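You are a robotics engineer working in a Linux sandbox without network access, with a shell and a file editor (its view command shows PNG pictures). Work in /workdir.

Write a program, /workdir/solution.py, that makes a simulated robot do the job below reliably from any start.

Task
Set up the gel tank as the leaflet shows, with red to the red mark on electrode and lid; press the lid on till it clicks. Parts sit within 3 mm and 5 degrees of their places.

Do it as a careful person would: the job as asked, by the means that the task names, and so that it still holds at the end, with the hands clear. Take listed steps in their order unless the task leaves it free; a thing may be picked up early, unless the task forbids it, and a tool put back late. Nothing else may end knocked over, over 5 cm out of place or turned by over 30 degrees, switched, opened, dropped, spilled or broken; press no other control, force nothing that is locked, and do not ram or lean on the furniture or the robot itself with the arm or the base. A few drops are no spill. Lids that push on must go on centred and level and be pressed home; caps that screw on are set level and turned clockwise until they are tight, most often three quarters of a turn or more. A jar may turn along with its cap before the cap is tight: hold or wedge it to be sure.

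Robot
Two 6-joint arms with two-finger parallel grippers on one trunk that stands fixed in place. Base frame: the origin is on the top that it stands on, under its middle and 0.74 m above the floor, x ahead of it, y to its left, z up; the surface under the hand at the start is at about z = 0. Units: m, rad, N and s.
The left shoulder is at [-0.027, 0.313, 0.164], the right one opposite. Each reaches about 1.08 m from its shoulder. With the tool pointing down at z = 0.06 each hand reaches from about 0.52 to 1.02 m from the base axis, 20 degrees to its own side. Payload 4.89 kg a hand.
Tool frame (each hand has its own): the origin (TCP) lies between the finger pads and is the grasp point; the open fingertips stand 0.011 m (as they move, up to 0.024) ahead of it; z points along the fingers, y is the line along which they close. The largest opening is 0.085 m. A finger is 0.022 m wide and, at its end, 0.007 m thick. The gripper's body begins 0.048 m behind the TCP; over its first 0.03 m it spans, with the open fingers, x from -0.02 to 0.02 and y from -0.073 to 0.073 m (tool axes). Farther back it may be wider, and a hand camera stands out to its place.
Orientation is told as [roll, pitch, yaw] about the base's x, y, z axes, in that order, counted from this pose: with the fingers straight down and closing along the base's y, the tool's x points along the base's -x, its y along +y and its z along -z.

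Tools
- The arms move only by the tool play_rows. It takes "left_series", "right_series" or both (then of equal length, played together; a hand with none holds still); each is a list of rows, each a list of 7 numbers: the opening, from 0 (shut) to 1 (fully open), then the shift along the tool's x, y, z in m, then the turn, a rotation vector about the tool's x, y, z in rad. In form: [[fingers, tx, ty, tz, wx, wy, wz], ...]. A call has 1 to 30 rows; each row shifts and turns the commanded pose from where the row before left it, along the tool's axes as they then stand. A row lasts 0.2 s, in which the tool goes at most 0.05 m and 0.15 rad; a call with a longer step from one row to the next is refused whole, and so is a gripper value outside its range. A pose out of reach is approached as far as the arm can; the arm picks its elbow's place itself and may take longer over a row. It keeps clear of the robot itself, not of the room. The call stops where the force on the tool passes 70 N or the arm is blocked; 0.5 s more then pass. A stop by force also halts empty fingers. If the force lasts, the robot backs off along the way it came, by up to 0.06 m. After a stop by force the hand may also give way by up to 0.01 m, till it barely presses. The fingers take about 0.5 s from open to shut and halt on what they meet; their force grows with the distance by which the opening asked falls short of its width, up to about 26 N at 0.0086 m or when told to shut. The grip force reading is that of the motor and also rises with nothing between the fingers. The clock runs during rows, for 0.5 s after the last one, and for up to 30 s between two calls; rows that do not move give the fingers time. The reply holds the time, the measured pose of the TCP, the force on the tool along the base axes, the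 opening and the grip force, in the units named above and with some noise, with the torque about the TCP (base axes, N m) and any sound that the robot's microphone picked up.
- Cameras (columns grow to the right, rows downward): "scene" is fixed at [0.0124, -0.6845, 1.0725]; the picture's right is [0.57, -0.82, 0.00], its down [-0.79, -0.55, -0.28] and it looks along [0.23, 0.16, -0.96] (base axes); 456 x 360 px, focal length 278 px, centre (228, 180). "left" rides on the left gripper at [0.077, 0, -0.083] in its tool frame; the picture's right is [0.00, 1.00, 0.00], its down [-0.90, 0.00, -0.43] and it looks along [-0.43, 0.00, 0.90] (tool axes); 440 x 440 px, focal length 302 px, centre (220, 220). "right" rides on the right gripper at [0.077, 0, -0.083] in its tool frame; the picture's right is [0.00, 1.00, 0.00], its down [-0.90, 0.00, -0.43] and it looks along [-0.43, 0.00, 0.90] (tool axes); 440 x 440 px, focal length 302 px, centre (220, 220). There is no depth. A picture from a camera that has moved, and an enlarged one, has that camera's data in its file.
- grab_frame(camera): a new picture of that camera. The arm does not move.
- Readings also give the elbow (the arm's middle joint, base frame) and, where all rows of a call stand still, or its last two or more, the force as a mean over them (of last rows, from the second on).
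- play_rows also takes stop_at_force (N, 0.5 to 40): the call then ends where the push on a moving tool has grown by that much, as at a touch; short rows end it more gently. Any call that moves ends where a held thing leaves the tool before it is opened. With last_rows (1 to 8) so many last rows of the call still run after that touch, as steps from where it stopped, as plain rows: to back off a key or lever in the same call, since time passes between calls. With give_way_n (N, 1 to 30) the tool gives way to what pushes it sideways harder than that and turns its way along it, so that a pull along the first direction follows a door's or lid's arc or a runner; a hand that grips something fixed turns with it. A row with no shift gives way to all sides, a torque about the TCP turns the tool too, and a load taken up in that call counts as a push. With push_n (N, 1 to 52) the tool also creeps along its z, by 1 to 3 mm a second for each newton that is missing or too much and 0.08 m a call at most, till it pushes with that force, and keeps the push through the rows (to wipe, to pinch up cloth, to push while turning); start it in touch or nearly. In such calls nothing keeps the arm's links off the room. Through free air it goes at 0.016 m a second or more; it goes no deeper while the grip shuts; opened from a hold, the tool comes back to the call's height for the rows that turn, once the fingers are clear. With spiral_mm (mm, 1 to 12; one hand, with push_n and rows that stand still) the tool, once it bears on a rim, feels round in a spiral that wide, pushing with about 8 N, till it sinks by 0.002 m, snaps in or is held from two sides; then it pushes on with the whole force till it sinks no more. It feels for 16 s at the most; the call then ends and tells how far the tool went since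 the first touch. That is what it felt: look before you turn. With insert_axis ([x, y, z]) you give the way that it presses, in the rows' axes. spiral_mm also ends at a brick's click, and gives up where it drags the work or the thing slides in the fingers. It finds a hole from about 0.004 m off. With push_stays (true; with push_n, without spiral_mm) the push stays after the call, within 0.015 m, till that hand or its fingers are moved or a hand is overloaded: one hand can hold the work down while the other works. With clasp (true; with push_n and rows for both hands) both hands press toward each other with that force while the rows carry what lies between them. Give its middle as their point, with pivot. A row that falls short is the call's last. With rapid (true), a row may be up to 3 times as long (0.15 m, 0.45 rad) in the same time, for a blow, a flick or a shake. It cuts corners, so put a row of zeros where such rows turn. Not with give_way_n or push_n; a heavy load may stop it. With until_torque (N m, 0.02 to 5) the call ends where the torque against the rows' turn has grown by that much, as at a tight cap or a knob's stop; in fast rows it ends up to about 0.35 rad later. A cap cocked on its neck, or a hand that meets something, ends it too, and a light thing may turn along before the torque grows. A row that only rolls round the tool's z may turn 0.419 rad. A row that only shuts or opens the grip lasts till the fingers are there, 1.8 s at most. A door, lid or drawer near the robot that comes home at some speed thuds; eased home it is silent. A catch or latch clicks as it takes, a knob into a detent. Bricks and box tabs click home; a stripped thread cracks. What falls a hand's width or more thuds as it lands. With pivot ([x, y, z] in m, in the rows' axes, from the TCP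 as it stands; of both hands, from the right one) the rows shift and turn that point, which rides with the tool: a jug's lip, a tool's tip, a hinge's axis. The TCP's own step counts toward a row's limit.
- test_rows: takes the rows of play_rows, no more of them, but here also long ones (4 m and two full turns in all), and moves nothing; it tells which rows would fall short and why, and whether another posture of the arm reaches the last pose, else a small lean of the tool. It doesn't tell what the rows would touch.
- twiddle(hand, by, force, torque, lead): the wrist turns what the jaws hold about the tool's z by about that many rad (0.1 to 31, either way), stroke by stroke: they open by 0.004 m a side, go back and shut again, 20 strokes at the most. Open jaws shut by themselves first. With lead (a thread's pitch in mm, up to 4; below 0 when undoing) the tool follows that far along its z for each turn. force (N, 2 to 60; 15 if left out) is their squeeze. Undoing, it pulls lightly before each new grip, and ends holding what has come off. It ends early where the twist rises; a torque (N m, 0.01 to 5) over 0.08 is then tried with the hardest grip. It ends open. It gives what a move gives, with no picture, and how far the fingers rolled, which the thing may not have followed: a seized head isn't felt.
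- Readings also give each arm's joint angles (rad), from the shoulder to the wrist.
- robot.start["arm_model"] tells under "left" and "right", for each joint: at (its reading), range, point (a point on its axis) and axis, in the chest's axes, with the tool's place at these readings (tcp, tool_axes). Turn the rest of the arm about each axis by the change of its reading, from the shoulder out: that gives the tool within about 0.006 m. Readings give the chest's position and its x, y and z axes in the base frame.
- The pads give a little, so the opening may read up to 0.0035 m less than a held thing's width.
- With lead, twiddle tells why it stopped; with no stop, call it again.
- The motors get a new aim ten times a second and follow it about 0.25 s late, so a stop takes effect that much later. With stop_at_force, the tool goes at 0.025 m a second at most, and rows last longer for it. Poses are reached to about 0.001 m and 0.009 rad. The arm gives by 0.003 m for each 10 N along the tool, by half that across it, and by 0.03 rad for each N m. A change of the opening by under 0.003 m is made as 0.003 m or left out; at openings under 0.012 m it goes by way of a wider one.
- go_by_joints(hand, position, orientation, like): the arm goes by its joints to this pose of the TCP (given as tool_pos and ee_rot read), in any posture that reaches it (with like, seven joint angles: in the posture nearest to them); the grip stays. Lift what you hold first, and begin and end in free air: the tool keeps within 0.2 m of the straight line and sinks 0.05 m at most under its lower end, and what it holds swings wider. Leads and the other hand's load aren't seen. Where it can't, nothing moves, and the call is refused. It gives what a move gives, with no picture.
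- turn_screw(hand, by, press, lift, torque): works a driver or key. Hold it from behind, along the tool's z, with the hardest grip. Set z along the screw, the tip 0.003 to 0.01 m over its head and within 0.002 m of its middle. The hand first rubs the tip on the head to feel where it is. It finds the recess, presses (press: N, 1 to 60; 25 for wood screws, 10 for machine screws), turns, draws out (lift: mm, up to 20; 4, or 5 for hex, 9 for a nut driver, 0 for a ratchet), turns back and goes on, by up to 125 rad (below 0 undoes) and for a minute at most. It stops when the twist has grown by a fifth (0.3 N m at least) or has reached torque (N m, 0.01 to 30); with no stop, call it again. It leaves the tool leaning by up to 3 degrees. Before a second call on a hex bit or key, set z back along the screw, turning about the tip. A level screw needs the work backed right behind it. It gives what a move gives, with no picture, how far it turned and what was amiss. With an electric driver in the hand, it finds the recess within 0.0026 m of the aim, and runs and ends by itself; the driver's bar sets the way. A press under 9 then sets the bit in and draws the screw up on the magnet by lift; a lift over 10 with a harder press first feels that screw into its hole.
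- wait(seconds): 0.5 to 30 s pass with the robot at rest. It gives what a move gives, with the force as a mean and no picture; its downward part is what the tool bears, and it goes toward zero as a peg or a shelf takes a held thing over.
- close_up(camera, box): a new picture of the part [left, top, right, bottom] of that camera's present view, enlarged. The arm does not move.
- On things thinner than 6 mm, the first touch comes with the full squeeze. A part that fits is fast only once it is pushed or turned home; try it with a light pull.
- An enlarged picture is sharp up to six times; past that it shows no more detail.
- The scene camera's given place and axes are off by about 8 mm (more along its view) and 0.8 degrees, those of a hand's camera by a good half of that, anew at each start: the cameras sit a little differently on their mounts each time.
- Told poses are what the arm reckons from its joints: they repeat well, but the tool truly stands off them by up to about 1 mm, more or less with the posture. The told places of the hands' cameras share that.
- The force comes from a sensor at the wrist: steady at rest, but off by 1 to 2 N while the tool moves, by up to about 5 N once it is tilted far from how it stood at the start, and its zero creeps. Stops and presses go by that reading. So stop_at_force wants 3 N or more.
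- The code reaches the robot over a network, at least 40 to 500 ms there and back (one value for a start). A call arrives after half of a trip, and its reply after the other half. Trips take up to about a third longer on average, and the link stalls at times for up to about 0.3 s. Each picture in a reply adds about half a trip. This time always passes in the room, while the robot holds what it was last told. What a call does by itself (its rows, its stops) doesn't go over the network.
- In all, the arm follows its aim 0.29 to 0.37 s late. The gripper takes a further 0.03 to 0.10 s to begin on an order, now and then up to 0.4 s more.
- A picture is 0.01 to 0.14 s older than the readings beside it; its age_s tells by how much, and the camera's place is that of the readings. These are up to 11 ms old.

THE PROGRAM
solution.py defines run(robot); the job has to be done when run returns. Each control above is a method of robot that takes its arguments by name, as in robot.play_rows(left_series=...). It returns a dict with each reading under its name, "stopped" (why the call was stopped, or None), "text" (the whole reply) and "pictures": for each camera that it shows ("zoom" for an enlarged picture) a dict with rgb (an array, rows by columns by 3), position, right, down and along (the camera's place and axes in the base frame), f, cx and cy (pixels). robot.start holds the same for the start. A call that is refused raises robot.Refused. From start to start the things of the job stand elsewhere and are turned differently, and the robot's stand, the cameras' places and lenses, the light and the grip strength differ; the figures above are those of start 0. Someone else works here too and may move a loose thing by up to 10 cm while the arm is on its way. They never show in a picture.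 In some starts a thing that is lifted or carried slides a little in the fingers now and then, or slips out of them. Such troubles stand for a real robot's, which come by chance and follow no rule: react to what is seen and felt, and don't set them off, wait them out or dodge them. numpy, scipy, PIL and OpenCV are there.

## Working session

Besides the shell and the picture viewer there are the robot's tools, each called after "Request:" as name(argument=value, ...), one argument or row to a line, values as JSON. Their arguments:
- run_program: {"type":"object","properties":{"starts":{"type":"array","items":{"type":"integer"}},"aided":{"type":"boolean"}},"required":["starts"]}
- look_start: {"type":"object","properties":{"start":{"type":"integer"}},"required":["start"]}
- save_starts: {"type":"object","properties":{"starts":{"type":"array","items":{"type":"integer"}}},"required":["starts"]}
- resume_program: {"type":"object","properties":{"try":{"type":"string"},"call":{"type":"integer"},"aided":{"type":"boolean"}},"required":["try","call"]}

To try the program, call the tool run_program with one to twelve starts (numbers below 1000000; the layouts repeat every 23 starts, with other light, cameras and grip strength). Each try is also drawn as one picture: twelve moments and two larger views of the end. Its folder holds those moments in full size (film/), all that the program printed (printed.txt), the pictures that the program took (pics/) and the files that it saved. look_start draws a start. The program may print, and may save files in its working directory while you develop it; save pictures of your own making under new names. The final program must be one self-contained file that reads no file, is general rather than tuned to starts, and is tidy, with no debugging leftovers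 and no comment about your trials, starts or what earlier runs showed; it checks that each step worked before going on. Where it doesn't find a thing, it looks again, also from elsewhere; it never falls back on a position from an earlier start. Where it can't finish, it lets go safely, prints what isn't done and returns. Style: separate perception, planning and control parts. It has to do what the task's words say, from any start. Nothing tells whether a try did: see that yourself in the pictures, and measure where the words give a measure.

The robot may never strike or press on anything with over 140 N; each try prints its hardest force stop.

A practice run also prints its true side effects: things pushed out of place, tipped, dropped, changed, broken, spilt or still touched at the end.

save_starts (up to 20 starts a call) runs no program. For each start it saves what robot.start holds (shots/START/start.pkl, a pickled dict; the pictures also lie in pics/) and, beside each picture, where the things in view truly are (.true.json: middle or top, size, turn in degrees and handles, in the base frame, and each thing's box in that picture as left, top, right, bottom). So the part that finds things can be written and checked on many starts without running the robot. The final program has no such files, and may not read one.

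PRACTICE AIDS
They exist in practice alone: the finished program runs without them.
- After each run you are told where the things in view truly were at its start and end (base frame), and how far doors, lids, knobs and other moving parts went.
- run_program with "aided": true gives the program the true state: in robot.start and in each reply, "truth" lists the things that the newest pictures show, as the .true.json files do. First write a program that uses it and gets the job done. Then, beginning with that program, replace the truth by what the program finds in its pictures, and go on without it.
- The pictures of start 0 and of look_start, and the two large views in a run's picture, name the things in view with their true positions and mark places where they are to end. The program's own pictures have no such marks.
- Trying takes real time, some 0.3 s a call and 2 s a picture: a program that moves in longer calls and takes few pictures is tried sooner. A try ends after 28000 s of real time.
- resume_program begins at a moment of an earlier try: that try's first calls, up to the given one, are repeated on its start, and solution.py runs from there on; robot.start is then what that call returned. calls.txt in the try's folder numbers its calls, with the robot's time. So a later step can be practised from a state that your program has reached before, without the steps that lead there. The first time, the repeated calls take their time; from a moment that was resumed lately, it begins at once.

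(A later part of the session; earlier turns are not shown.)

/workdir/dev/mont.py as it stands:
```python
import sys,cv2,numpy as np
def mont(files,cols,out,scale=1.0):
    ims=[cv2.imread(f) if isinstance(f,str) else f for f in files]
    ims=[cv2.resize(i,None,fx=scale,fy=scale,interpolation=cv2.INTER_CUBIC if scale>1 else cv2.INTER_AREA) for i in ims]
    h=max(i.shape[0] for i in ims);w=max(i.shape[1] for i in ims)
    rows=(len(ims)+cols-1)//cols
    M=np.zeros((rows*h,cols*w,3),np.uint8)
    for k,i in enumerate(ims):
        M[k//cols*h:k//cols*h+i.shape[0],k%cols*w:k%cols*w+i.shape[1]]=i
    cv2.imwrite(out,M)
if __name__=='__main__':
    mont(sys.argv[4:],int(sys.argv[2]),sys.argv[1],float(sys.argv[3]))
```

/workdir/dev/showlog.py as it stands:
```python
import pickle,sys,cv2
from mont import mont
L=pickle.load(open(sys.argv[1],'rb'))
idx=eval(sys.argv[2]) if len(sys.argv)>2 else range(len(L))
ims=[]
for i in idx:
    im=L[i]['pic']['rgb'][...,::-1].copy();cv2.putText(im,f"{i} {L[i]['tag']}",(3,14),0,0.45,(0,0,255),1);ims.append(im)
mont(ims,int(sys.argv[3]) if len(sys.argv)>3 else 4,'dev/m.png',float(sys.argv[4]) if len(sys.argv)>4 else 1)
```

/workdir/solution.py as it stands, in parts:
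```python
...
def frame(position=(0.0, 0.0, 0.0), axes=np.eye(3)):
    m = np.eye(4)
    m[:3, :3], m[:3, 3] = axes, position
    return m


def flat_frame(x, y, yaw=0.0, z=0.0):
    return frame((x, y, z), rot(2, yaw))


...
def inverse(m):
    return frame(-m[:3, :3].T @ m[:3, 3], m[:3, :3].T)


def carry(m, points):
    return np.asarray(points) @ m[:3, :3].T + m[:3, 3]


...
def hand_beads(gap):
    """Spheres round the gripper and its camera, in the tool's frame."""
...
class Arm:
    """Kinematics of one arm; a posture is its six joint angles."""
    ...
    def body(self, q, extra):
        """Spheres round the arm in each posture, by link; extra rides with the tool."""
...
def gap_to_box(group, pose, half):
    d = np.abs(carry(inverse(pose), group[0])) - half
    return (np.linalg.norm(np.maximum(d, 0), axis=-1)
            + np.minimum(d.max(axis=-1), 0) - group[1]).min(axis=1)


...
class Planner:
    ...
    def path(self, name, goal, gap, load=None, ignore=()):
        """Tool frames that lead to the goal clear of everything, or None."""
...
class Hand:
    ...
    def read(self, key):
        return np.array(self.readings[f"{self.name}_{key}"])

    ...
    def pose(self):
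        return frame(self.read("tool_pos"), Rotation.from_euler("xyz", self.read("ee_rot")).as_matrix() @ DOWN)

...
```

```bash
cd /workdir; ls -la --time-style=full-iso runs/011_start*/printed.txt | cut -c35-; for s in 9 4 13 10 12; do echo == $s; head -14 runs/011_start$s/printed.txt | cut -c1-260; done; grep -h "  go" runs/011_start*/printed.txt; python3 - <<'E'
import pickle
for s in (2,3,4,13,7,9):
    L=pickle.load(open(f'runs/011_start{s}/log.pkl','rb'))
    r=L[-1]['readings']
    print(s,[(k,v) for k,v in r.items() if not k.startswith(('left_','right_','chest')) and 'joints allow' not in k and 'changed by as much' not in str(v)])
E
```

```text
-01-01 13:10:08.670305430 +0000 runs/011_start0/printed.txt
-01-01 13:06:57.450298442 +0000 runs/011_start10/printed.txt
-01-01 13:11:27.246308302 +0000 runs/011_start11/printed.txt
-01-01 13:05:47.850295898 +0000 runs/011_start12/printed.txt
-01-01 13:06:25.425501683 +0000 runs/011_start13/printed.txt
-01-01 13:06:25.350297268 +0000 runs/011_start2/printed.txt
-01-01 13:06:45.174297993 +0000 runs/011_start3/printed.txt
-01-01 13:06:01.506296397 +0000 runs/011_start4/printed.txt
-01-01 13:06:19.482297054 +0000 runs/011_start5/printed.txt
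-01-01 13:06:53.718298305 +0000 runs/011_start7/printed.txt
-01-01 13:06:48.186298103 +0000 runs/011_start8/printed.txt
-01-01 13:07:17.698299182 +0000 runs/011_start9/printed.txt
== 9
NO PATH
NO PATH
NO PATH
NO PATH
lookout 83.68978644744634 [0.66 0.29 0.43] 0.1s
lookout 35.341314581645214 [0.52 0.49 0.43] 0.1s
lookout 19.7551890722253 [0.66 0.55 0.43] 0.1s
['black electrode', 'carrier', 'comb rack', 'first gate', 'green comb', 'leaflet', 'lid', 'plate rack', 'purple comb', 'red electrode', 'second gate', 'tank', 'yellow comb']
red electrode tilt 0.0 lift 0.08 merit 0.051 t 36.1
  grip 0.0081 41.9 [-0.2 -0.6  0.1] None
  lifted 0.0 [-0.2 -0.4 -0.5] None
  go 22 plan 0.1s [0.2011 2.0336] stopped in row 1 (left hand): the held thing left the tool; the commanded pose is now the measured one
LOST red electrode stopped in row 1 (left hand): the held thing left the tool;  None 45.1 [0.268 0.183 0.146] from [0.268 0.183 0.065]
[('red electrode plate', [0.27, 0.181, 0.038], 45.0, 0), ('red electrode plate', [0.27, 0.181, 0.038], 45.0, 0)]
== 4
lookout 84.4557529759395 [0.51 0.29 0.43] 0.1s
lookout 33.70084426985624 [0.66 0.55 0.43] 0.1s
lookout 27.299076557064556 [0.55 0.05 0.43] 0.2s
['black electrode', 'carrier', 'comb rack', 'first gate', 'green comb', 'leaflet', 'lid', 'plate rack', 'purple comb', 'red electrode', 'second gate', 'tank', 'yellow comb']
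red electrode tilt 0.0 lift 0.08 merit 0.051 t 34.4
  grip 0.0081 22.0 [-0.1  0.1  0.6] None
  lifted 0.0081 [-0.2  0.1 -0.6] None
  inserted [-0.6 -0.5  0.5] [-0.7 -0.5  0.3] 0.0081 stopped in row 11 (left hand): the force
  truth [(array([-0.8, -1.1,  0.5]), 0)]
black electrode tilt 0.0 lift 0.08 merit 0.052 t 58.8
  grip 0.0081 21.9 [0.  0.2 0.8] None
  lifted 0.0081 [ 0.   0.1 -0.3] None
  inserted [-0.4  0.1  0. ] [-2.7 -0.2  6.6] 0.0081 None
  truth [(array([-1. ,  0.3,  0.5]), 0)]
== 13
lookout 81.75460552633227 [ 0.52 -0.49  0.43] 0.1s
lookout 37.105836966962194 [ 0.41 -0.11  0.43] 0.3s
lookout 22.32552061787568 [ 0.27 -0.68  0.43] 0.3s
['black electrode', 'carrier', 'comb rack', 'first gate', 'green comb', 'leaflet', 'lid', 'plate rack', 'purple comb', 'red electrode', 'second gate', 'tank', 'yellow comb']
red electrode tilt 24.0 lift 0.08 merit 0.04 t 42.4
  grip 0.008 43.1 [-0.8 -2.1  0.5] None
  lifted 0.008 [-0.9 -1.4 -1.6] None
  inserted [ 0.2  1.  -0.1] [-0.2 -1.2  0.2] 0.008 stopped in row 11 (right hand): the forc
  truth [(array([0.7, 0.9, 0.5]), 0)]
black electrode tilt 0.0 lift 0.08 merit 0.052 t 67.2
  grip 0.008 43.3 [ 0.  -1.   0.7] None
  lifted 0.008 [ 0.7 -0.4  0. ] None
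  inserted [-0.2  0.2 30.6] [ 0.8  0.3 -0.7] 0.008 stopped in row 6 (right hand): the force
  truth [(array([-0.5,  0.1,  0.5]), 0)]
== 10
lookout 86.39259902433054 [ 0.51 -0.29  0.43] 0.1s
lookout 29.929669834523022 [ 0.41 -0.11  0.43] 0.2s
lookout 26.088765282705335 [ 0.36 -0.56  0.43] 0.3s
['black electrode', 'carrier', 'comb rack', 'first gate', 'green comb', 'leaflet', 'lid', 'plate rack', 'purple comb', 'red electrode', 'second gate', 'tank', 'yellow comb']
red electrode tilt 0.0 lift 0.08 merit 0.037 t 47.9
  grip 0.0082 31.0 [-0.3 -0.3  0. ] None
  lifted 0.0082 [-0.2 -0.1 -0.6] None
SLIDE red electrode [-0.1  0.2 -3.9] 0 0.0082
  inserted [ 0.3 -0.2  4.3] [0.6 0.3 0.8] 0.0082 stopped in row 11 (right hand): the forc
  truth [(array([-0.2,  0.4,  0.5]), 0)]
black electrode tilt 0.0 lift 0.08 merit 0.051 t 75.0
  grip 0.0082 30.4 [-0.5 -0.3  0.3] None
  lifted 0.0082 [-0.2  0.3 -0.8] None
  inserted [-0.3  1.   0.5] [-0.8  1.3  7.3] 0.0082 None
== 12
lookout 90.458867992558 [0.51 0.29 0.43] 0.1s
lookout 34.19215401759669 [0.66 0.29 0.43] 0.2s
lookout 21.56412812115699 [ 0.25 -0.01  0.43] 0.2s
['black electrode', 'carrier', 'comb rack', 'first gate', 'green comb', 'leaflet', 'lid', 'plate rack', 'purple comb', 'red electrode', 'second gate', 'tank', 'yellow comb']
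red electrode tilt 0.0 lift 0.08 merit 0.052 t 41.2
  grip 0.008 44.6 [ 0.1 -0.2  0.2] None
  lifted 0.008 [ 0.1 -0.1 -0.8] None
  inserted [-0.4 -0.   0.2] [0.1 0.  0.5] 0.008 stopped in row 11 (left hand): the force
  truth [(array([ 0.2, -0.7,  0.5]), 0)]
black electrode tilt 0.0 lift 0.08 merit 0.052 t 66.2
  grip 0.008 44.7 [0.2 0.1 0. ] None
  lifted 0.008 [ 0.2  0.1 -1.5] None
SLIDE black electrode [ 0.3 -0.1 -3.7] 0 0.008
  inserted [-0.5 -0.   3.9] [-0.4  0.2  1.3] 0.008 stopped in row 11 (left hand): the force
  go 3 plan 0.0s [0.0096 0.0582] None
  go 9 plan 0.1s [0.0052 0.014 ] None
  go 7 plan 0.1s [0.0056 0.0115] None
  go 16 plan 0.5s [0.2512 0.6741] None
  go 19 plan 0.1s [0.0025 0.0026] None
  go 1 plan 0.0s [0.002  0.0026] None
  go 15 plan 0.0s [0.0044 0.0079] None
  go 21 plan 0.1s [0.0021 0.0022] None
  go 22 plan 0.1s [0.2011 2.0336] stopped in row 1 (left hand): the held thing left the tool; the commanded pose is now the measured one
2 [('stopped', None), ('clock', 283.5), ('the right upper arm leant on something, up to 16 N', ''), ('the right upper arm leant on something, up to 17 N', ''), ('heard', 'snap')]
3 [('stopped', None), ('clock', 245.1), ('left hand out of reach, approached as far as the arm can', 'row 1 (row 1: the arm would meet the other arm; short by 0.027 m and 0.0 rad)'), ('heard', 'snap')]
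4 [('stopped', None), ('clock', 236.5), ('stops so far', '1, the hardest at 70 N'), ('stopped in row 1 (left hand)', 'the force on the tool passed its limit at 70 N (the readings are from after the stop); the commanded pose is now the measured one'), ('heard', 'snap')]
13 [('stopped', None), ('clock', 270.0), ('stopped in row 6 (right hand)', 'the held thing left the tool; the commanded pose is now the measured one'), ('right hand out of reach, approached as far as the arm can', "row 1 (row 1: the arm would meet the robot's body; short by 0.009 m and 0.017 rad)"), ('the right upper arm leant on something, up to 18 N', ''), ('the right upper arm leant on something, up to 17 N', ''), ('the right upper arm leant on something, up to 16 N', ''), ('heard', 'snap')]
7 [('stopped', None), ('clock', 289.4)]
9 [('stopped', None), ('clock', 260.0), ('stopped in row 1 (left hand)', 'the held thing left the tool; the commanded pose is now the measured one'), ('left hand out of reach, approached as far as the arm can', 'row 3 (row 3: the arm would meet the other arm; short by 0.01 m and 0.0 rad)')]
```

```bash
cd /workdir && python3 - <<'E'
import pickle,glob,numpy as np
for i in list(range(0,46)):
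    s=pickle.load(open(f'shots/{i}/start.pkl','rb'))
    S=s['pictures']['scene'];f=S['position']-S['along']*S['position'][2]/S['along'][2]
    print(i,'L',np.round(s['left_tool_pos'],2),np.round(s['left_joint angles'][0],2),'R',np.round(s['right_tool_pos'],2),np.round(s['right_joint angles'][0],2),'focus',f[:2].round(2),'cam',np.round(S['position'],2),round(S['f']), s['chest position'])
for s in (4,):
    L=pickle.load(open(f'runs/011_start{s}/log.pkl','rb'))
    for l in L:
        if 'stops so far' in l['readings']: print(l['tag'],l['readings']);break
E
head -8 runs/011_start3/printed.txt; head -12 runs/011_start4/calls.txt
```

```text
0 L [ 0.47 -0.08  0.33] 0.68 R [ 0.65 -0.28  0.27] 0.01 focus [ 0.27 -0.51] cam [ 0.01 -0.68  1.07] 278 [0.0001, -0.0, 0.1641]
1 L [0.28 0.38 0.33] -0.49 R [ 0.65 -0.28  0.27] 0.01 focus [0.5  0.36] cam [0.89 0.13 1.17] 459 [0.0002, -0.0, 0.164]
2 L [ 0.61 -0.04  0.26] 0.51 R [ 0.35 -0.89  0.26] -1.26 focus [ 0.54 -0.5 ] cam [-0.16  0.14  0.8 ] 414 [0.0001, -0.0, 0.1639]
3 L [0.4  0.5  0.29] -0.62 R [0.39 0.01 0.36] -1.97 focus [0.61 0.38] cam [0.72 0.01 1.02] 424 [-0.0, 0.0, 0.1641]
4 L [0.47 0.59 0.27] -0.71 R [ 0.65 -0.28  0.27] 0.01 focus [0.54 0.41] cam [ 0.8  -0.05  1.11] 416 [-0.0, 0.0001, 0.1641]
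5 L [0.36 0.55 0.34] -0.83 R [ 0.51 -0.28  0.27] 0.01 focus [0.61 0.31] cam [1.01 0.22 1.26] 323 [0.0, 0.0002, 0.1641]
6 L [ 0.38 -0.06  0.29] 0.75 R [ 0.35 -0.89  0.35] -1.26 focus [ 0.37 -0.65] cam [-0.41  0.38  1.52] 494 [0.0, 0.0, 0.1639]
7 L [ 0.39 -0.04  0.35] 0.72 R [ 0.35 -0.89  0.35] -1.26 focus [ 0.4  -0.51] cam [-0.1  -1.22  0.83] 457 [-0.0, 0.0002, 0.1639]
8 L [0.4  0.52 0.28] -0.68 R [ 0.65 -0.28  0.27] 0.01 focus [0.52 0.33] cam [0.9  0.1  1.13] 483 [0.0, 0.0, 0.1637]
9 L [0.45 0.64 0.25] -0.82 R [0.39 0.02 0.36] -1.97 focus [0.55 0.38] cam [0.9  0.32 1.1 ] 381 [0.0001, 0.0001, 0.1639]
10 L [ 0.38 -0.05  0.35] 0.73 R [ 0.4  -0.47  0.31] -0.55 focus [ 0.49 -0.38] cam [ 0.   -1.33  0.67] 436 [-0.0002, -0.0, 0.1641]
11 L [ 0.47 -0.09  0.25] 0.7 R [ 0.65 -0.28  0.27] 0.01 focus [ 0.28 -0.47] cam [-0.17 -1.18  1.21] 466 [0.0, 0.0, 0.164]
12 L [0.52 0.61 0.27] -0.66 R [ 0.65 -0.28  0.27] 0.01 focus [0.45 0.25] cam [ 0.61 -0.01  1.11] 450 [0.0, -0.0001, 0.164]
13 L [ 0.56 -0.04  0.32] 0.54 R [ 0.36 -0.53  0.34] -0.77 focus [ 0.34 -0.39] cam [ 0.   -1.29  0.66] 454 [0.0, 0.0, 0.1637]
14 L [0.43 0.55 0.35] -0.69 R [ 0.53 -0.56  0.36] -0.55 focus [0.46 0.28] cam [0.68 0.03 1.3 ] 494 [0.0001, -0.0001, 0.164]
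15 L [ 0.56 -0.    0.33] 0.49 R [ 0.35 -0.9   0.34] -1.27 focus [ 0.53 -0.32] cam [-0.03 -1.42  0.52] 428 [-0.0, -0.0, 0.1641]
16 L [0.38 0.48 0.29] -0.6 R [ 0.65 -0.28  0.27] 0.01 focus [0.54 0.31] cam [0.71 0.13 1.14] 461 [-0.0002, -0.0, 0.164]
17 L [0.43 0.53 0.26] -0.64 R [ 0.65 -0.28  0.27] 0.01 focus [0.53 0.41] cam [ 0.81 -0.01  1.12] 436 [0.0001, 0.0, 0.1641]
18 L [0.46 0.55 0.27] -0.65 R [0.39 0.01 0.36] -1.98 focus [0.64 0.34] cam [0.89 0.17 1.14] 355 [0.0, -0.0002, 0.1638]
19 L [0.43 0.53 0.26] -0.63 R [0.39 0.01 0.36] -1.97 focus [0.4 0.3] cam [1.28 0.47 0.77] 430 [-0.0001, -0.0001, 0.1639]
20 L [0.41 0.45 0.33] -0.49 R [ 0.51 -0.28  0.27] 0.01 focus [0.74 0.27] cam [1.04 0.35 1.19] 312 [-0.0002, -0.0001, 0.164]
21 L [0.37 0.57 0.33] -0.85 R [ 0.65 -0.28  0.27] 0.01 focus [0.47 0.42] cam [0.82 0.06 1.13] 474 [0.0001, 0.0, 0.164]
22 L [0.43 0.5  0.3 ] -0.57 R [ 0.65 -0.28  0.27] 0.01 focus [0.52 0.24] cam [0.95 0.13 1.15] 345 [0.0001, -0.0001, 0.164]
23 L [ 0.47 -0.04  0.27] 0.63 R [ 0.65 -0.28  0.27] 0.01 focus [ 0.36 -0.46] cam [-0.43 -1.31  1.5 ] 494 [0.0, -0.0, 0.1639]
24 L [0.29 0.38 0.33] -0.44 R [0.39 0.01 0.36] -1.97 focus [0.51 0.34] cam [0.84 0.17 1.11] 414 [-0.0, -0.0, 0.1639]
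25 L [ 0.47 -0.08  0.33] 0.68 R [ 0.35 -0.89  0.3 ] -1.26 focus [ 0.39 -0.59] cam [-0.22  0.14  1.22] 494 [0.0001, -0.0001, 0.164]
26 L [0.48 0.53 0.26] -0.57 R [ 0.65 -0.28  0.27] 0.01 focus [0.57 0.32] cam [0.82 0.09 1.09] 467 [0.0, -0.0, 0.1641]
27 L [0.38 0.53 0.33] -0.75 R [ 0.65 -0.28  0.27] 0.01 focus [0.55 0.39] cam [0.74 0.08 1.14] 414 [0.0, -0.0, 0.164]
28 L [0.43 0.53 0.3 ] -0.63 R [ 0.51 -0.28  0.27] 0.01 focus [0.72 0.53] cam [ 0.76 -0.01  1.25] 494 [-0.0001, 0.0001, 0.164]
29 L [ 0.39 -0.03  0.34] 0.69 R [ 0.35 -0.89  0.27] -1.26 focus [ 0.34 -0.47] cam [-0.27 -0.41  1.43] 494 [-0.0001, -0.0, 0.164]
30 L [ 0.47 -0.01  0.28] 0.57 R [ 0.35 -0.9   0.31] -1.27 focus [ 0.42 -0.5 ] cam [-0.11 -1.29  0.74] 460 [0.0001, 0.0001, 0.164]
31 L [0.41 0.52 0.25] -0.67 R [ 0.65 -0.28  0.27] 0.01 focus [0.54 0.32] cam [0.91 0.13 1.13] 478 [0.0, 0.0001, 0.1639]
32 L [0.44 0.65 0.32] -0.86 R [ 0.65 -0.28  0.27] 0.01 focus [0.56 0.38] cam [ 0.5  -0.14  1.18] 449 [-0.0, 0.0, 0.1641]
33 L [ 0.47 -0.06  0.28] 0.65 R [ 0.35 -0.9   0.33] -1.27 focus [ 0.33 -0.51] cam [-0.27  0.4   1.02] 494 [-0.0001, -0.0001, 0.164]
34 L [ 0.38 -0.06  0.3 ] 0.74 R [ 0.65 -0.28  0.27] 0.01 focus [ 0.32 -0.48] cam [-0.2  -1.08  0.79] 367 [0.0, 0.0, 0.164]
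35 L [0.44 0.56 0.28] -0.7 R [ 0.65 -0.28  0.27] 0.01 focus [0.58 0.18] cam [ 0.39 -0.12  1.05] 333 [-0.0001, 0.0001, 0.164]
36 L [ 0.39 -0.02  0.35] 0.69 R [ 0.38 -0.48  0.3 ] -0.63 focus [ 0.35 -0.33] cam [ 0.03 -1.26  0.64] 386 [0.0001, 0.0, 0.1639]
37 L [0.49 0.51 0.28] -0.52 R [ 0.65 -0.28  0.27] 0.01 focus [0.43 0.2 ] cam [0.92 0.06 1.09] 373 [-0.0, 0.0, 0.164]
38 L [ 0.39 -0.05  0.3 ] 0.72 R [ 0.35 -0.89  0.26] -1.26 focus [ 0.41 -0.54] cam [-0.05 -1.27  0.78] 441 [0.0, 0.0001, 0.1638]
39 L [0.36 0.51 0.26] -0.75 R [0.39 0.02 0.36] -1.97 focus [0.54 0.28] cam [0.84 0.27 0.98] 316 [0.0, 0.0001, 0.1639]
40 L [0.42 0.44 0.36] -0.44 R [ 0.65 -0.28  0.27] 0.01 focus [0.54 0.41] cam [0.78 0.02 1.14] 432 [0.0, -0.0003, 0.164]
41 L [0.45 0.64 0.3 ] -0.81 R [0.39 0.02 0.36] -1.97 focus [0.71 0.47] cam [0.69 0.08 1.11] 437 [0.0001, -0.0001, 0.1642]
42 L [0.52 0.6  0.25] -0.64 R [ 0.65 -0.28  0.27] 0.01 focus [0.57 0.3 ] cam [0.71 0.13 1.15] 461 [-0.0001, 0.0002, 0.1641]
43 L [0.51 0.56 0.35] -0.58 R [0.39 0.01 0.36] -1.98 focus [0.72 0.4 ] cam [0.95 0.34 1.1 ] 337 [-0.0001, -0.0001, 0.1639]
44 L [0.43 0.57 0.25] -0.72 R [ 0.65 -0.28  0.27] 0.01 focus [0.52 0.41] cam [ 0.8  -0.04  1.09] 445 [-0.0, 0.0001, 0.164]
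45 L [0.38 0.59 0.36] -0.86 R [ 0.65 -0.28  0.27] 0.01 focus [0.51 0.39] cam [0.84 0.17 1.2 ] 452 [-0.0001, 0.0001, 0.1641]
gripped carrier {'stopped': 'stopped in row 1 (left hand): the force on the tool passed its limit at 70 N (the readings are from after the stop); the commanded pose is now the measured one', 'clock': 87.7, 'left_tool_pos': [0.1146, 0.1566, 0.0459], 'left_ee_rot': [-0.004, -0.003, -0.943], 'left_ft_force': [-0.5, 0.4, 1.5], 'left_moment': [-0.08, -0.1, 0.02], 'left_finger_gap': 0.056, 'left_gripper_force': 22.1, 'left_joint angles': [0.841, -0.354, 0.0, 2.702, 2.351, 1.567, -0.101], 'left_elbow': [-0.0431, 0.5251, 0.5631], 'right_tool_pos': [0.481, -0.5512, 0.4503], 'right_ee_rot': [0.0, 0.003, -0.611], 'right_ft_force': [-0.4, 0.6, 0.3], 'right_moment': [-0.07, -0.05, 0.01], 'right_finger_gap': 0.0852, 'right_gripper_force': 0.0, 'right_joint angles': [-0.611, -0.133, 0.0, 1.426, 1.29, 1.571, 0.0], 'right_elbow': [0.0178, -0.3821, 0.5851], 'chest position': [-0.0, 0.0001, 0.1641], 'chest axes': [[1.0, 0.0, 0.0], [0.0, 1.0, 0.0], [0.0, 0.0, 1.0]], "left joints allow a turn about the tool's z of": [2.967, -3.142], "right joints allow a turn about the tool's z of": [2.967, -2.967], 'left_mean force': [-1.2, 1.08, 5.07], 'right_mean force': [0.36, 0.85, 0.31], 'stopped in row 11 (left hand)': "the force on the tool changed by as much as was asked; the commanded pose now lies on the row's line, as far along as the tool got", 'stops so far': '1, the hardest at 70 N', 'stopped in row 1 (left hand)': 'the force on the tool passed its limit at 70 N (the readings are from after the stop); the commanded pose is now the measured one'}
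NO PATH
NO PATH
NO PATH
NO PATH
lookout 82.51927342630798 [0.66 0.29 0.43] 0.1s
lookout 36.743665473964754 [0.66 0.55 0.43] 0.1s
lookout 21.208223279925157 [0.36 0.29 0.43] 0.1s
['black electrode', 'carrier', 'comb rack', 'first gate', 'green comb', 'leaflet', 'lid', 'plate rack', 'purple comb', 'red electrode', 'second gate', 'tank', 'yellow comb']
1 1.3 s play_rows
2 2.6 s play_rows
3 5.3 s play_rows
4 8.9 s play_rows
5 8.9 s grab_frame
6 9.0 s grab_frame
7 9.1 s close_up
8 9.1 s close_up
9 9.2 s close_up
10 12.1 s play_rows
11 12.1 s grab_frame
12 12.2 s close_up
```

```bash
cd /workdir && cat > dev/t2.py <<'E'
import sys;sys.path.insert(0,'dev')
exec(open('solution.py').read())
for s in (2,13,7,10,0):
    st=pickle.load(open(f'shots/{s}/start.pkl','rb'));arm=Arm('right',st)
    L=pickle.load(open(f'runs/011_start{s}/log.pkl','rb'))
    for l in L:
        if l['tag'] in('hover lid','placed lid','end'):
            r=l['readings'];q=np.delete(r['right_joint angles'],2)
            b=arm.body(q,hand_beads(.014))
            t=[t for t in l['truth'] if t['name']=='safety lid']
            if not t: continue
            t=t[0];pose=flat_frame(*t['centre'][:2],np.radians(t['yaw']),t['foot_top_z'][0])
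            g=[gap_to_box(b[k],pose@frame((0,0,.023)),np.array([.111,.037,.023]))[0] for k in('foot','upper')]
            hd=arm.side*q[0];M=flat_frame(*arm.shoulder[:2],hd,arm.shoulder[2])
            cs=carry(inverse(M)@pose,[(a*.111,b_*.037,.046) for a in(-1,1) for b_ in(-1,1)])
            print(s,l['tag'],np.round(g,4),q.round(2),t['centre'],[k for k in r if 'leant' in k][:1]);print(cs[np.argsort(cs[:,0])[:2]].round(3).tolist())
E
python3 dev/t2.py; python3 - <<'E'
import json,glob
seen={}
for f in glob.glob('/workdir/shots/*/pics/*.true.json'):
    for t in json.load(open(f))['things']:
        seen.setdefault(t['name'],t)
for n,t in seen.items(): print(n,t['centre'],t['size'],t.get('yaw'),t.get('foot_top_z'))
E
```

```text
2 hover lid [0.0238 0.072 ] [-1.32 -0.76  2.49  1.74  1.57  0.27] [0.24, -0.579, 0.13] ['the right upper arm leant on something, up to 16 N']
[[0.082, 0.128, -0.021], [0.102, 0.2, -0.021]]
2 placed lid [0.0487 0.1014] [-1.32 -0.78  2.47  1.7   1.57  0.27] [0.238, -0.574, 0.072] ['the right upper arm leant on something, up to 16 N']
[[0.077, 0.128, -0.078], [0.097, 0.199, -0.078]]
2 end [0.0487 0.1014] [-1.32 -0.79  2.34  1.56  1.57  0.27] [0.238, -0.574, 0.072] ['the right upper arm leant on something, up to 16 N']
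[[0.077, 0.128, -0.078], [0.097, 0.199, -0.078]]
13 hover lid [0.022  0.0731] [-1.22 -0.78  2.49  1.73  1.57  0.18] [0.254, -0.555, 0.123] ['the right upper arm leant on something, up to 18 N']
[[0.078, 0.119, -0.028], [0.091, 0.191, -0.028]]
13 placed lid [0.0459 0.0997] [-1.21 -0.79  2.45  1.66  1.57  0.19] [0.252, -0.55, 0.072] ['the right upper arm leant on something, up to 18 N']
[[0.073, 0.118, -0.078], [0.087, 0.191, -0.078]]
13 end [0.0459 0.0997] [-1.21 -0.8   2.32  1.53  1.57  0.19] [0.252, -0.55, 0.072] ['the right upper arm leant on something, up to 18 N']
[[0.073, 0.118, -0.078], [0.087, 0.191, -0.078]]
7 hover lid [0.1427 0.1851] [-1.13 -0.58  2.44  1.85  1.58  1.58] [0.285, -0.581, 0.127] []
[[0.204, 0.023, -0.023], [0.206, 0.245, -0.023]]
7 placed lid [0.1422 0.2031] [-1.14 -0.6   2.41  1.81  1.57  1.57] [0.284, -0.581, 0.072] []
[[0.203, 0.246, -0.078], [0.204, 0.024, -0.078]]
7 end [0.1422 0.2037] [-1.14 -0.63  2.29  1.66  1.57  1.57] [0.284, -0.581, 0.072] []
[[0.203, 0.246, -0.078], [0.204, 0.024, -0.078]]
10 hover lid [0.1233 0.1658] [-1.13 -0.49  2.4   1.91  1.57  0.98] [0.296, -0.605, 0.127] []
[[0.176, 0.206, -0.024], [0.238, 0.247, -0.024]]
10 placed lid [0.1394 0.1887] [-1.12 -0.51  2.37  1.86  1.57  0.99] [0.297, -0.605, 0.073] []
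[[0.178, 0.205, -0.078], [0.24, 0.246, -0.078]]
10 end [0.1394 0.1894] [-1.12 -0.54  2.25  1.71  1.57  0.99] [0.297, -0.605, 0.073] []
[[0.178, 0.205, -0.078], [0.24, 0.246, -0.078]]
0 hover lid [0.0987 0.1445] [-1.77 -0.75  2.49  1.74  1.57  1.57] [0.154, -0.639, 0.128] ['the left upper arm leant on something, up to 13 N']
[[0.158, 0.246, -0.022], [0.16, 0.024, -0.022]]
0 placed lid [0.0977 0.1657] [-1.77 -0.76  2.46  1.7   1.57  1.57] [0.154, -0.638, 0.072] ['the left upper arm leant on something, up to 13 N']
[[0.157, 0.246, -0.078], [0.159, 0.024, -0.078]]
0 end [0.0977 0.1658] [-1.77 -0.77  2.33  1.56  1.57  1.57] [0.154, -0.638, 0.072] ['the left upper arm leant on something, up to 13 N']
[[0.157, 0.246, -0.078], [0.159, 0.024, -0.078]]
gel tank [0.615, 0.258, 0.024] [0.25, 0.1, 0.048] 74.0 [0.0, 0.048]
gel carrier [0.308, 0.047, 0.018] [0.1, 0.056, 0.036] -8.0 [0.0, 0.036]
black electrode plate [0.238, 0.153, 0.038] [0.008, 0.056, 0.067] 45.0 [0.004, 0.071]
red electrode plate [0.268, 0.183, 0.038] [0.008, 0.056, 0.067] 45.0 [0.004, 0.071]
casting gate [0.298, 0.213, 0.025] [0.006, 0.056, 0.042] 45.0 [0.004, 0.046]
green well comb [0.786, 0.546, 0.028] [0.005, 0.056, 0.044] 45.0 [0.006, 0.05]
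yellow well comb [0.727, 0.486, 0.028] [0.005, 0.056, 0.044] 45.0 [0.006, 0.05]
purple well comb [0.757, 0.516, 0.028] [0.005, 0.056, 0.044] 45.0 [0.006, 0.05]
safety lid [0.61, 0.537, 0.032] [0.222, 0.074, 0.064] -129.0 [0.0, 0.064]
gel tank leaflet [0.364, 0.547, 0.133] [0.42, 0.193, 0.265] 50.0 [0.0, 0.265]
scrap dish [0.24, 0.1, 0.013] [0.11, 0.09, 0.025] -90.0 [0.0, 0.025]
crusted electrode [0.42, 0.2, 0.023] [0.022, 0.026, 0.046] -90.0 [0.0, 0.046]
rotor leaflet [0.252, 0.992, 0.133] [0.42, 0.193, 0.265] -135.0 [0.0, 0.265]
clamp nut [0.27, 0.312, 0.12] [0.028, 0.028, 0.016] -90.0 [0.112, 0.128]
```

View /workdir/runs/011_start13/film.png

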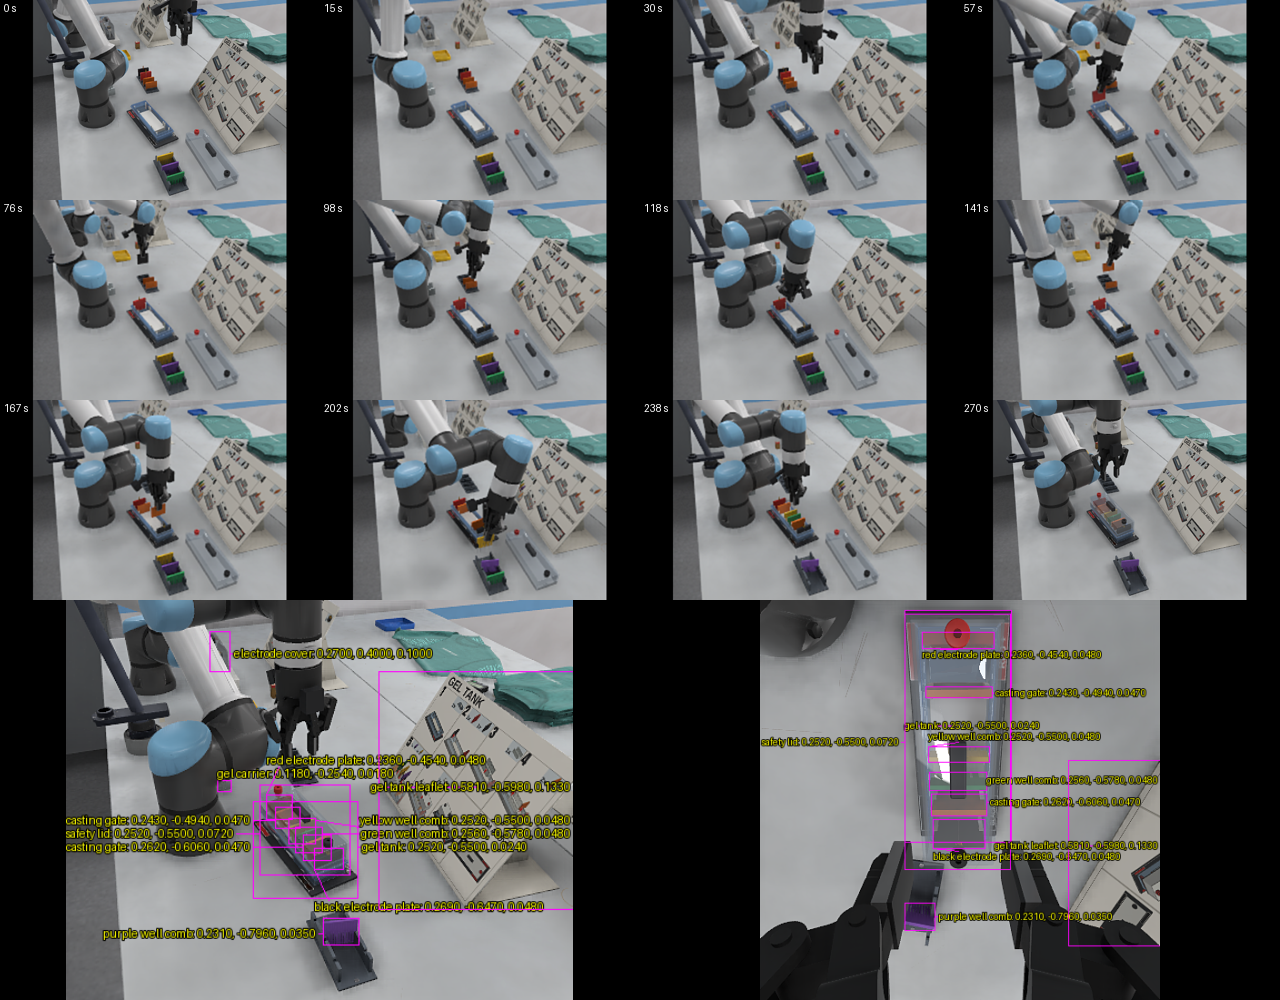

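```bash
cd /workdir && python3 - <<'E'
import pickle
for s in (2,13,0,11):
    L=pickle.load(open(f'runs/011_start{s}/log.pkl','rb'));seen=set()
    for i,l in enumerate(L):
        r=l['readings'];new=[k for k in r if 'leant' in k and k not in seen];seen|=set(new)
        if new or l['tag'] in('hover lid',): print(s,i,l['tag'],new,r['right_ft_force'],r['right_moment'],r['right_tool_pos'],r['right_joint angles'],r['left_joint angles'])
E
python3 dev/showlog.py runs/011_start2/log.pkl "[68,70,71,1,10]" 3 1.2
```

```text
2 68 hover lid ['the right upper arm leant on something, up to 16 N'] [4.6, -17.8, 3.0] [0.04, -0.16, -0.01] [0.2399, -0.5786, 0.1695] [-1.319, -0.756, 0.0, 2.487, 1.744, 1.567, 0.271] [-0.609, -0.136, 0.0, 1.431, 1.299, 1.573, 0.003]
2 70 placed lid ['the right upper arm leant on something, up to 17 N'] [-0.9, -0.6, -0.2] [0.08, -0.14, -0.01] [0.238, -0.5735, 0.1806] [-1.316, -0.784, 0.0, 2.466, 1.698, 1.574, 0.272] [-0.609, -0.136, 0.0, 1.431, 1.299, 1.573, 0.003]
13 67 hover lid ['the right upper arm leant on something, up to 18 N', 'the right upper arm leant on something, up to 17 N'] [7.4, -18.4, 3.8] [-0.04, -0.11, 0.08] [0.2538, -0.5541, 0.169] [-1.216, -0.775, 0.0, 2.494, 1.73, 1.567, 0.178] [-0.609, -0.136, 0.0, 1.431, 1.299, 1.573, 0.002]
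13 69 placed lid ['the right upper arm leant on something, up to 16 N'] [-0.2, 0.0, -0.3] [0.0, -0.04, -0.02] [0.2517, -0.5499, 0.1878] [-1.211, -0.792, 0.0, 2.447, 1.66, 1.571, 0.188] [-0.609, -0.136, 0.0, 1.431, 1.299, 1.573, 0.002]
0 0 survey ['the left upper arm leant on something, up to 13 N', 'the left upper arm leant on something, up to 8 N'] [-0.8, -0.2, -0.1] [0.03, -0.09, -0.08] [0.4521, -0.6785, 0.4298] [-0.871, 0.213, 0.0, 1.07, 0.831, 1.571, 0.002] [-0.609, -0.133, 0.0, 1.426, 1.29, 1.576, -0.002]
0 16 calib ['the left upper arm leant on something, up to 7 N'] [-0.3, 0.0, 0.0] [0.02, -0.02, 0.01] [0.1187, -0.643, 0.1715] [-1.93, -0.787, 0.0, 2.487, 1.702, 1.573, -2.061] [-0.609, -0.133, 0.0, 1.426, 1.29, 1.576, -0.002]
0 17 look red electrode ['the left upper arm leant on something, up to 9 N'] [-0.8, -0.4, -0.1] [0.04, -0.11, -0.04] [0.3074, -0.2182, 0.1415] [0.206, -0.234, 0.0, 2.271, 1.766, 1.518, 0.201] [-0.609, -0.133, 0.0, 1.426, 1.29, 1.576, -0.002]
0 68 hover lid [] [-0.4, -0.2, -2.1] [0.03, -0.04, 0.0] [0.1538, -0.6389, 0.1673] [-1.77, -0.752, 0.0, 2.491, 1.737, 1.566, 1.566] [-0.627, -0.143, 0.0, 1.435, 1.288, 1.576, -0.019]
11 0 survey ['the left upper arm leant on something, up to 13 N', 'the left upper arm leant on something, up to 9 N'] [-1.9, -0.5, 0.5] [0.12, -0.25, 0.08] [0.3886, -0.4258, 0.43] [-0.141, -0.251, 0.0, 1.581, 1.121, 1.967, -1.065] [-0.613, -0.133, 0.0, 1.426, 1.292, 1.571, -0.003]
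11 5 survey ['the left upper arm leant on something, up to 8 N'] [-0.9, -0.8, 0.2] [0.13, -0.11, 0.01] [0.2748, -0.1716, 0.4297] [0.586, -0.347, 0.0, 1.635, 1.223, 1.763, -1.243] [-0.613, -0.133, 0.0, 1.426, 1.292, 1.571, -0.003]
11 14 calib ['the left upper arm leant on something, up to 7 N'] [0.2, -0.5, 0.7] [0.07, 0.08, 0.0] [0.1288, -0.6749, 0.264] [-2.061, -0.81, 0.0, 2.279, 1.513, 1.375, 1.794] [-0.613, -0.133, 0.0, 1.426, 1.292, 1.571, -0.003]
11 68 hover lid [] [0.4, 0.0, 0.3] [-0.01, 0.07, 0.01] [0.1091, -0.6581, 0.1666] [-1.953, -0.728, 0.0, 2.485, 1.759, 1.567, 1.223] [-0.628, -0.143, 0.0, 1.435, 1.29, 1.571, -0.019]
11 70 placed lid ['the left upper arm leant on something, up to 10 N'] [0.0, 0.0, -0.3] [0.0, 0.0, -0.02] [0.1086, -0.6583, 0.169] [-1.957, -0.73, 0.0, 2.48, 1.751, 1.569, 1.22] [-0.628, -0.143, 0.0, 1.435, 1.29, 1.571, -0.019]
```

View /workdir/dev/m.png

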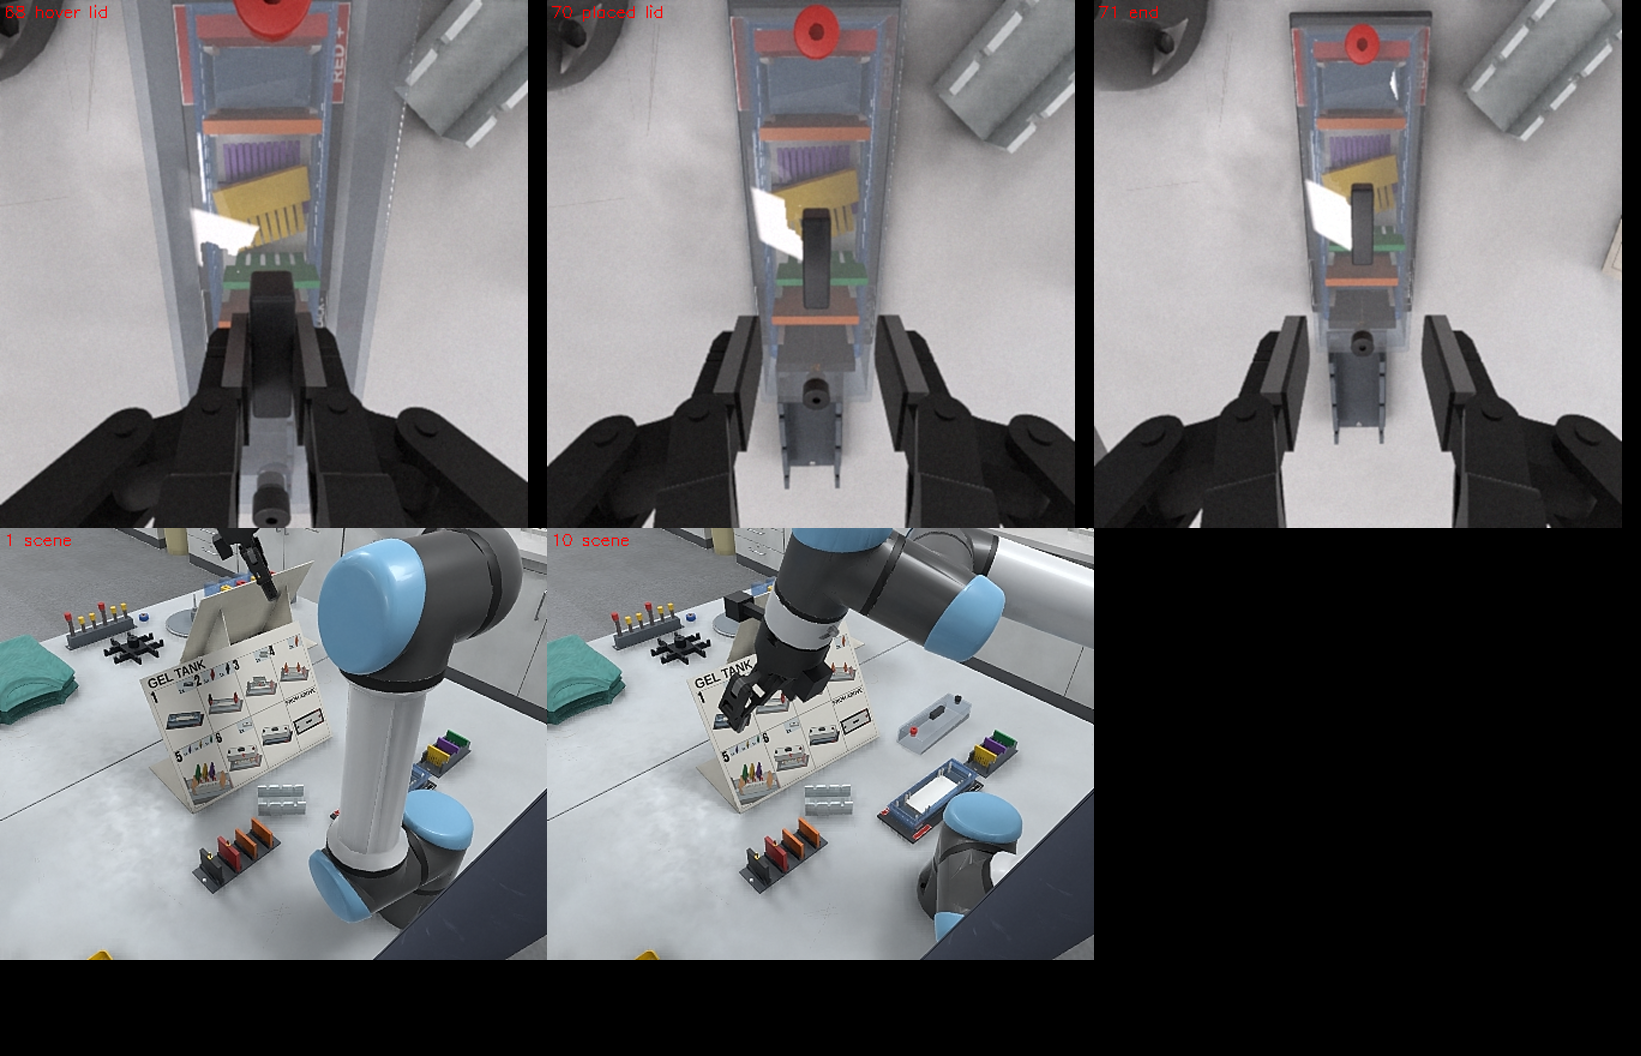

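```bash
cd /workdir && cat > dev/logs.py <<'E'
import pickle,glob,os
def load(run):
    return pickle.load(open(f'/workdir/runs/{run}/log.pkl','rb'))
RUNS=[os.path.basename(os.path.dirname(f)) for f in sorted(glob.glob('/workdir/runs/01[01]_*/log.pkl'),key=lambda s:int(s.split('start')[1].split('/')[0]))]
E
cat dev/mont.py; python3 - <<'E'
import sys;sys.path.insert(0,'dev')
from logs import *;from mont import mont
import cv2
ims=[]
for r in RUNS[:12]:
    L=load(r);im=L[0]['pic']['rgb'][...,::-1].copy();cv2.putText(im,r,(3,14),0,.45,(0,0,255),1);ims.append(im)
mont(ims,4,'dev/m.png',1)
E
```

```text
import sys,cv2,numpy as np
def mont(files,cols,out,scale=1.0):
    ims=[cv2.imread(f) if isinstance(f,str) else f for f in files]
    ims=[cv2.resize(i,None,fx=scale,fy=scale,interpolation=cv2.INTER_CUBIC if scale>1 else cv2.INTER_AREA) for i in ims]
    h=max(i.shape[0] for i in ims);w=max(i.shape[1] for i in ims)
    rows=(len(ims)+cols-1)//cols
    M=np.zeros((rows*h,cols*w,3),np.uint8)
    for k,i in enumerate(ims):
        M[k//cols*h:k//cols*h+i.shape[0],k%cols*w:k%cols*w+i.shape[1]]=i
    cv2.imwrite(out,M)
if __name__=='__main__':
    mont(sys.argv[4:],int(sys.argv[2]),sys.argv[1],float(sys.argv[3]))
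```

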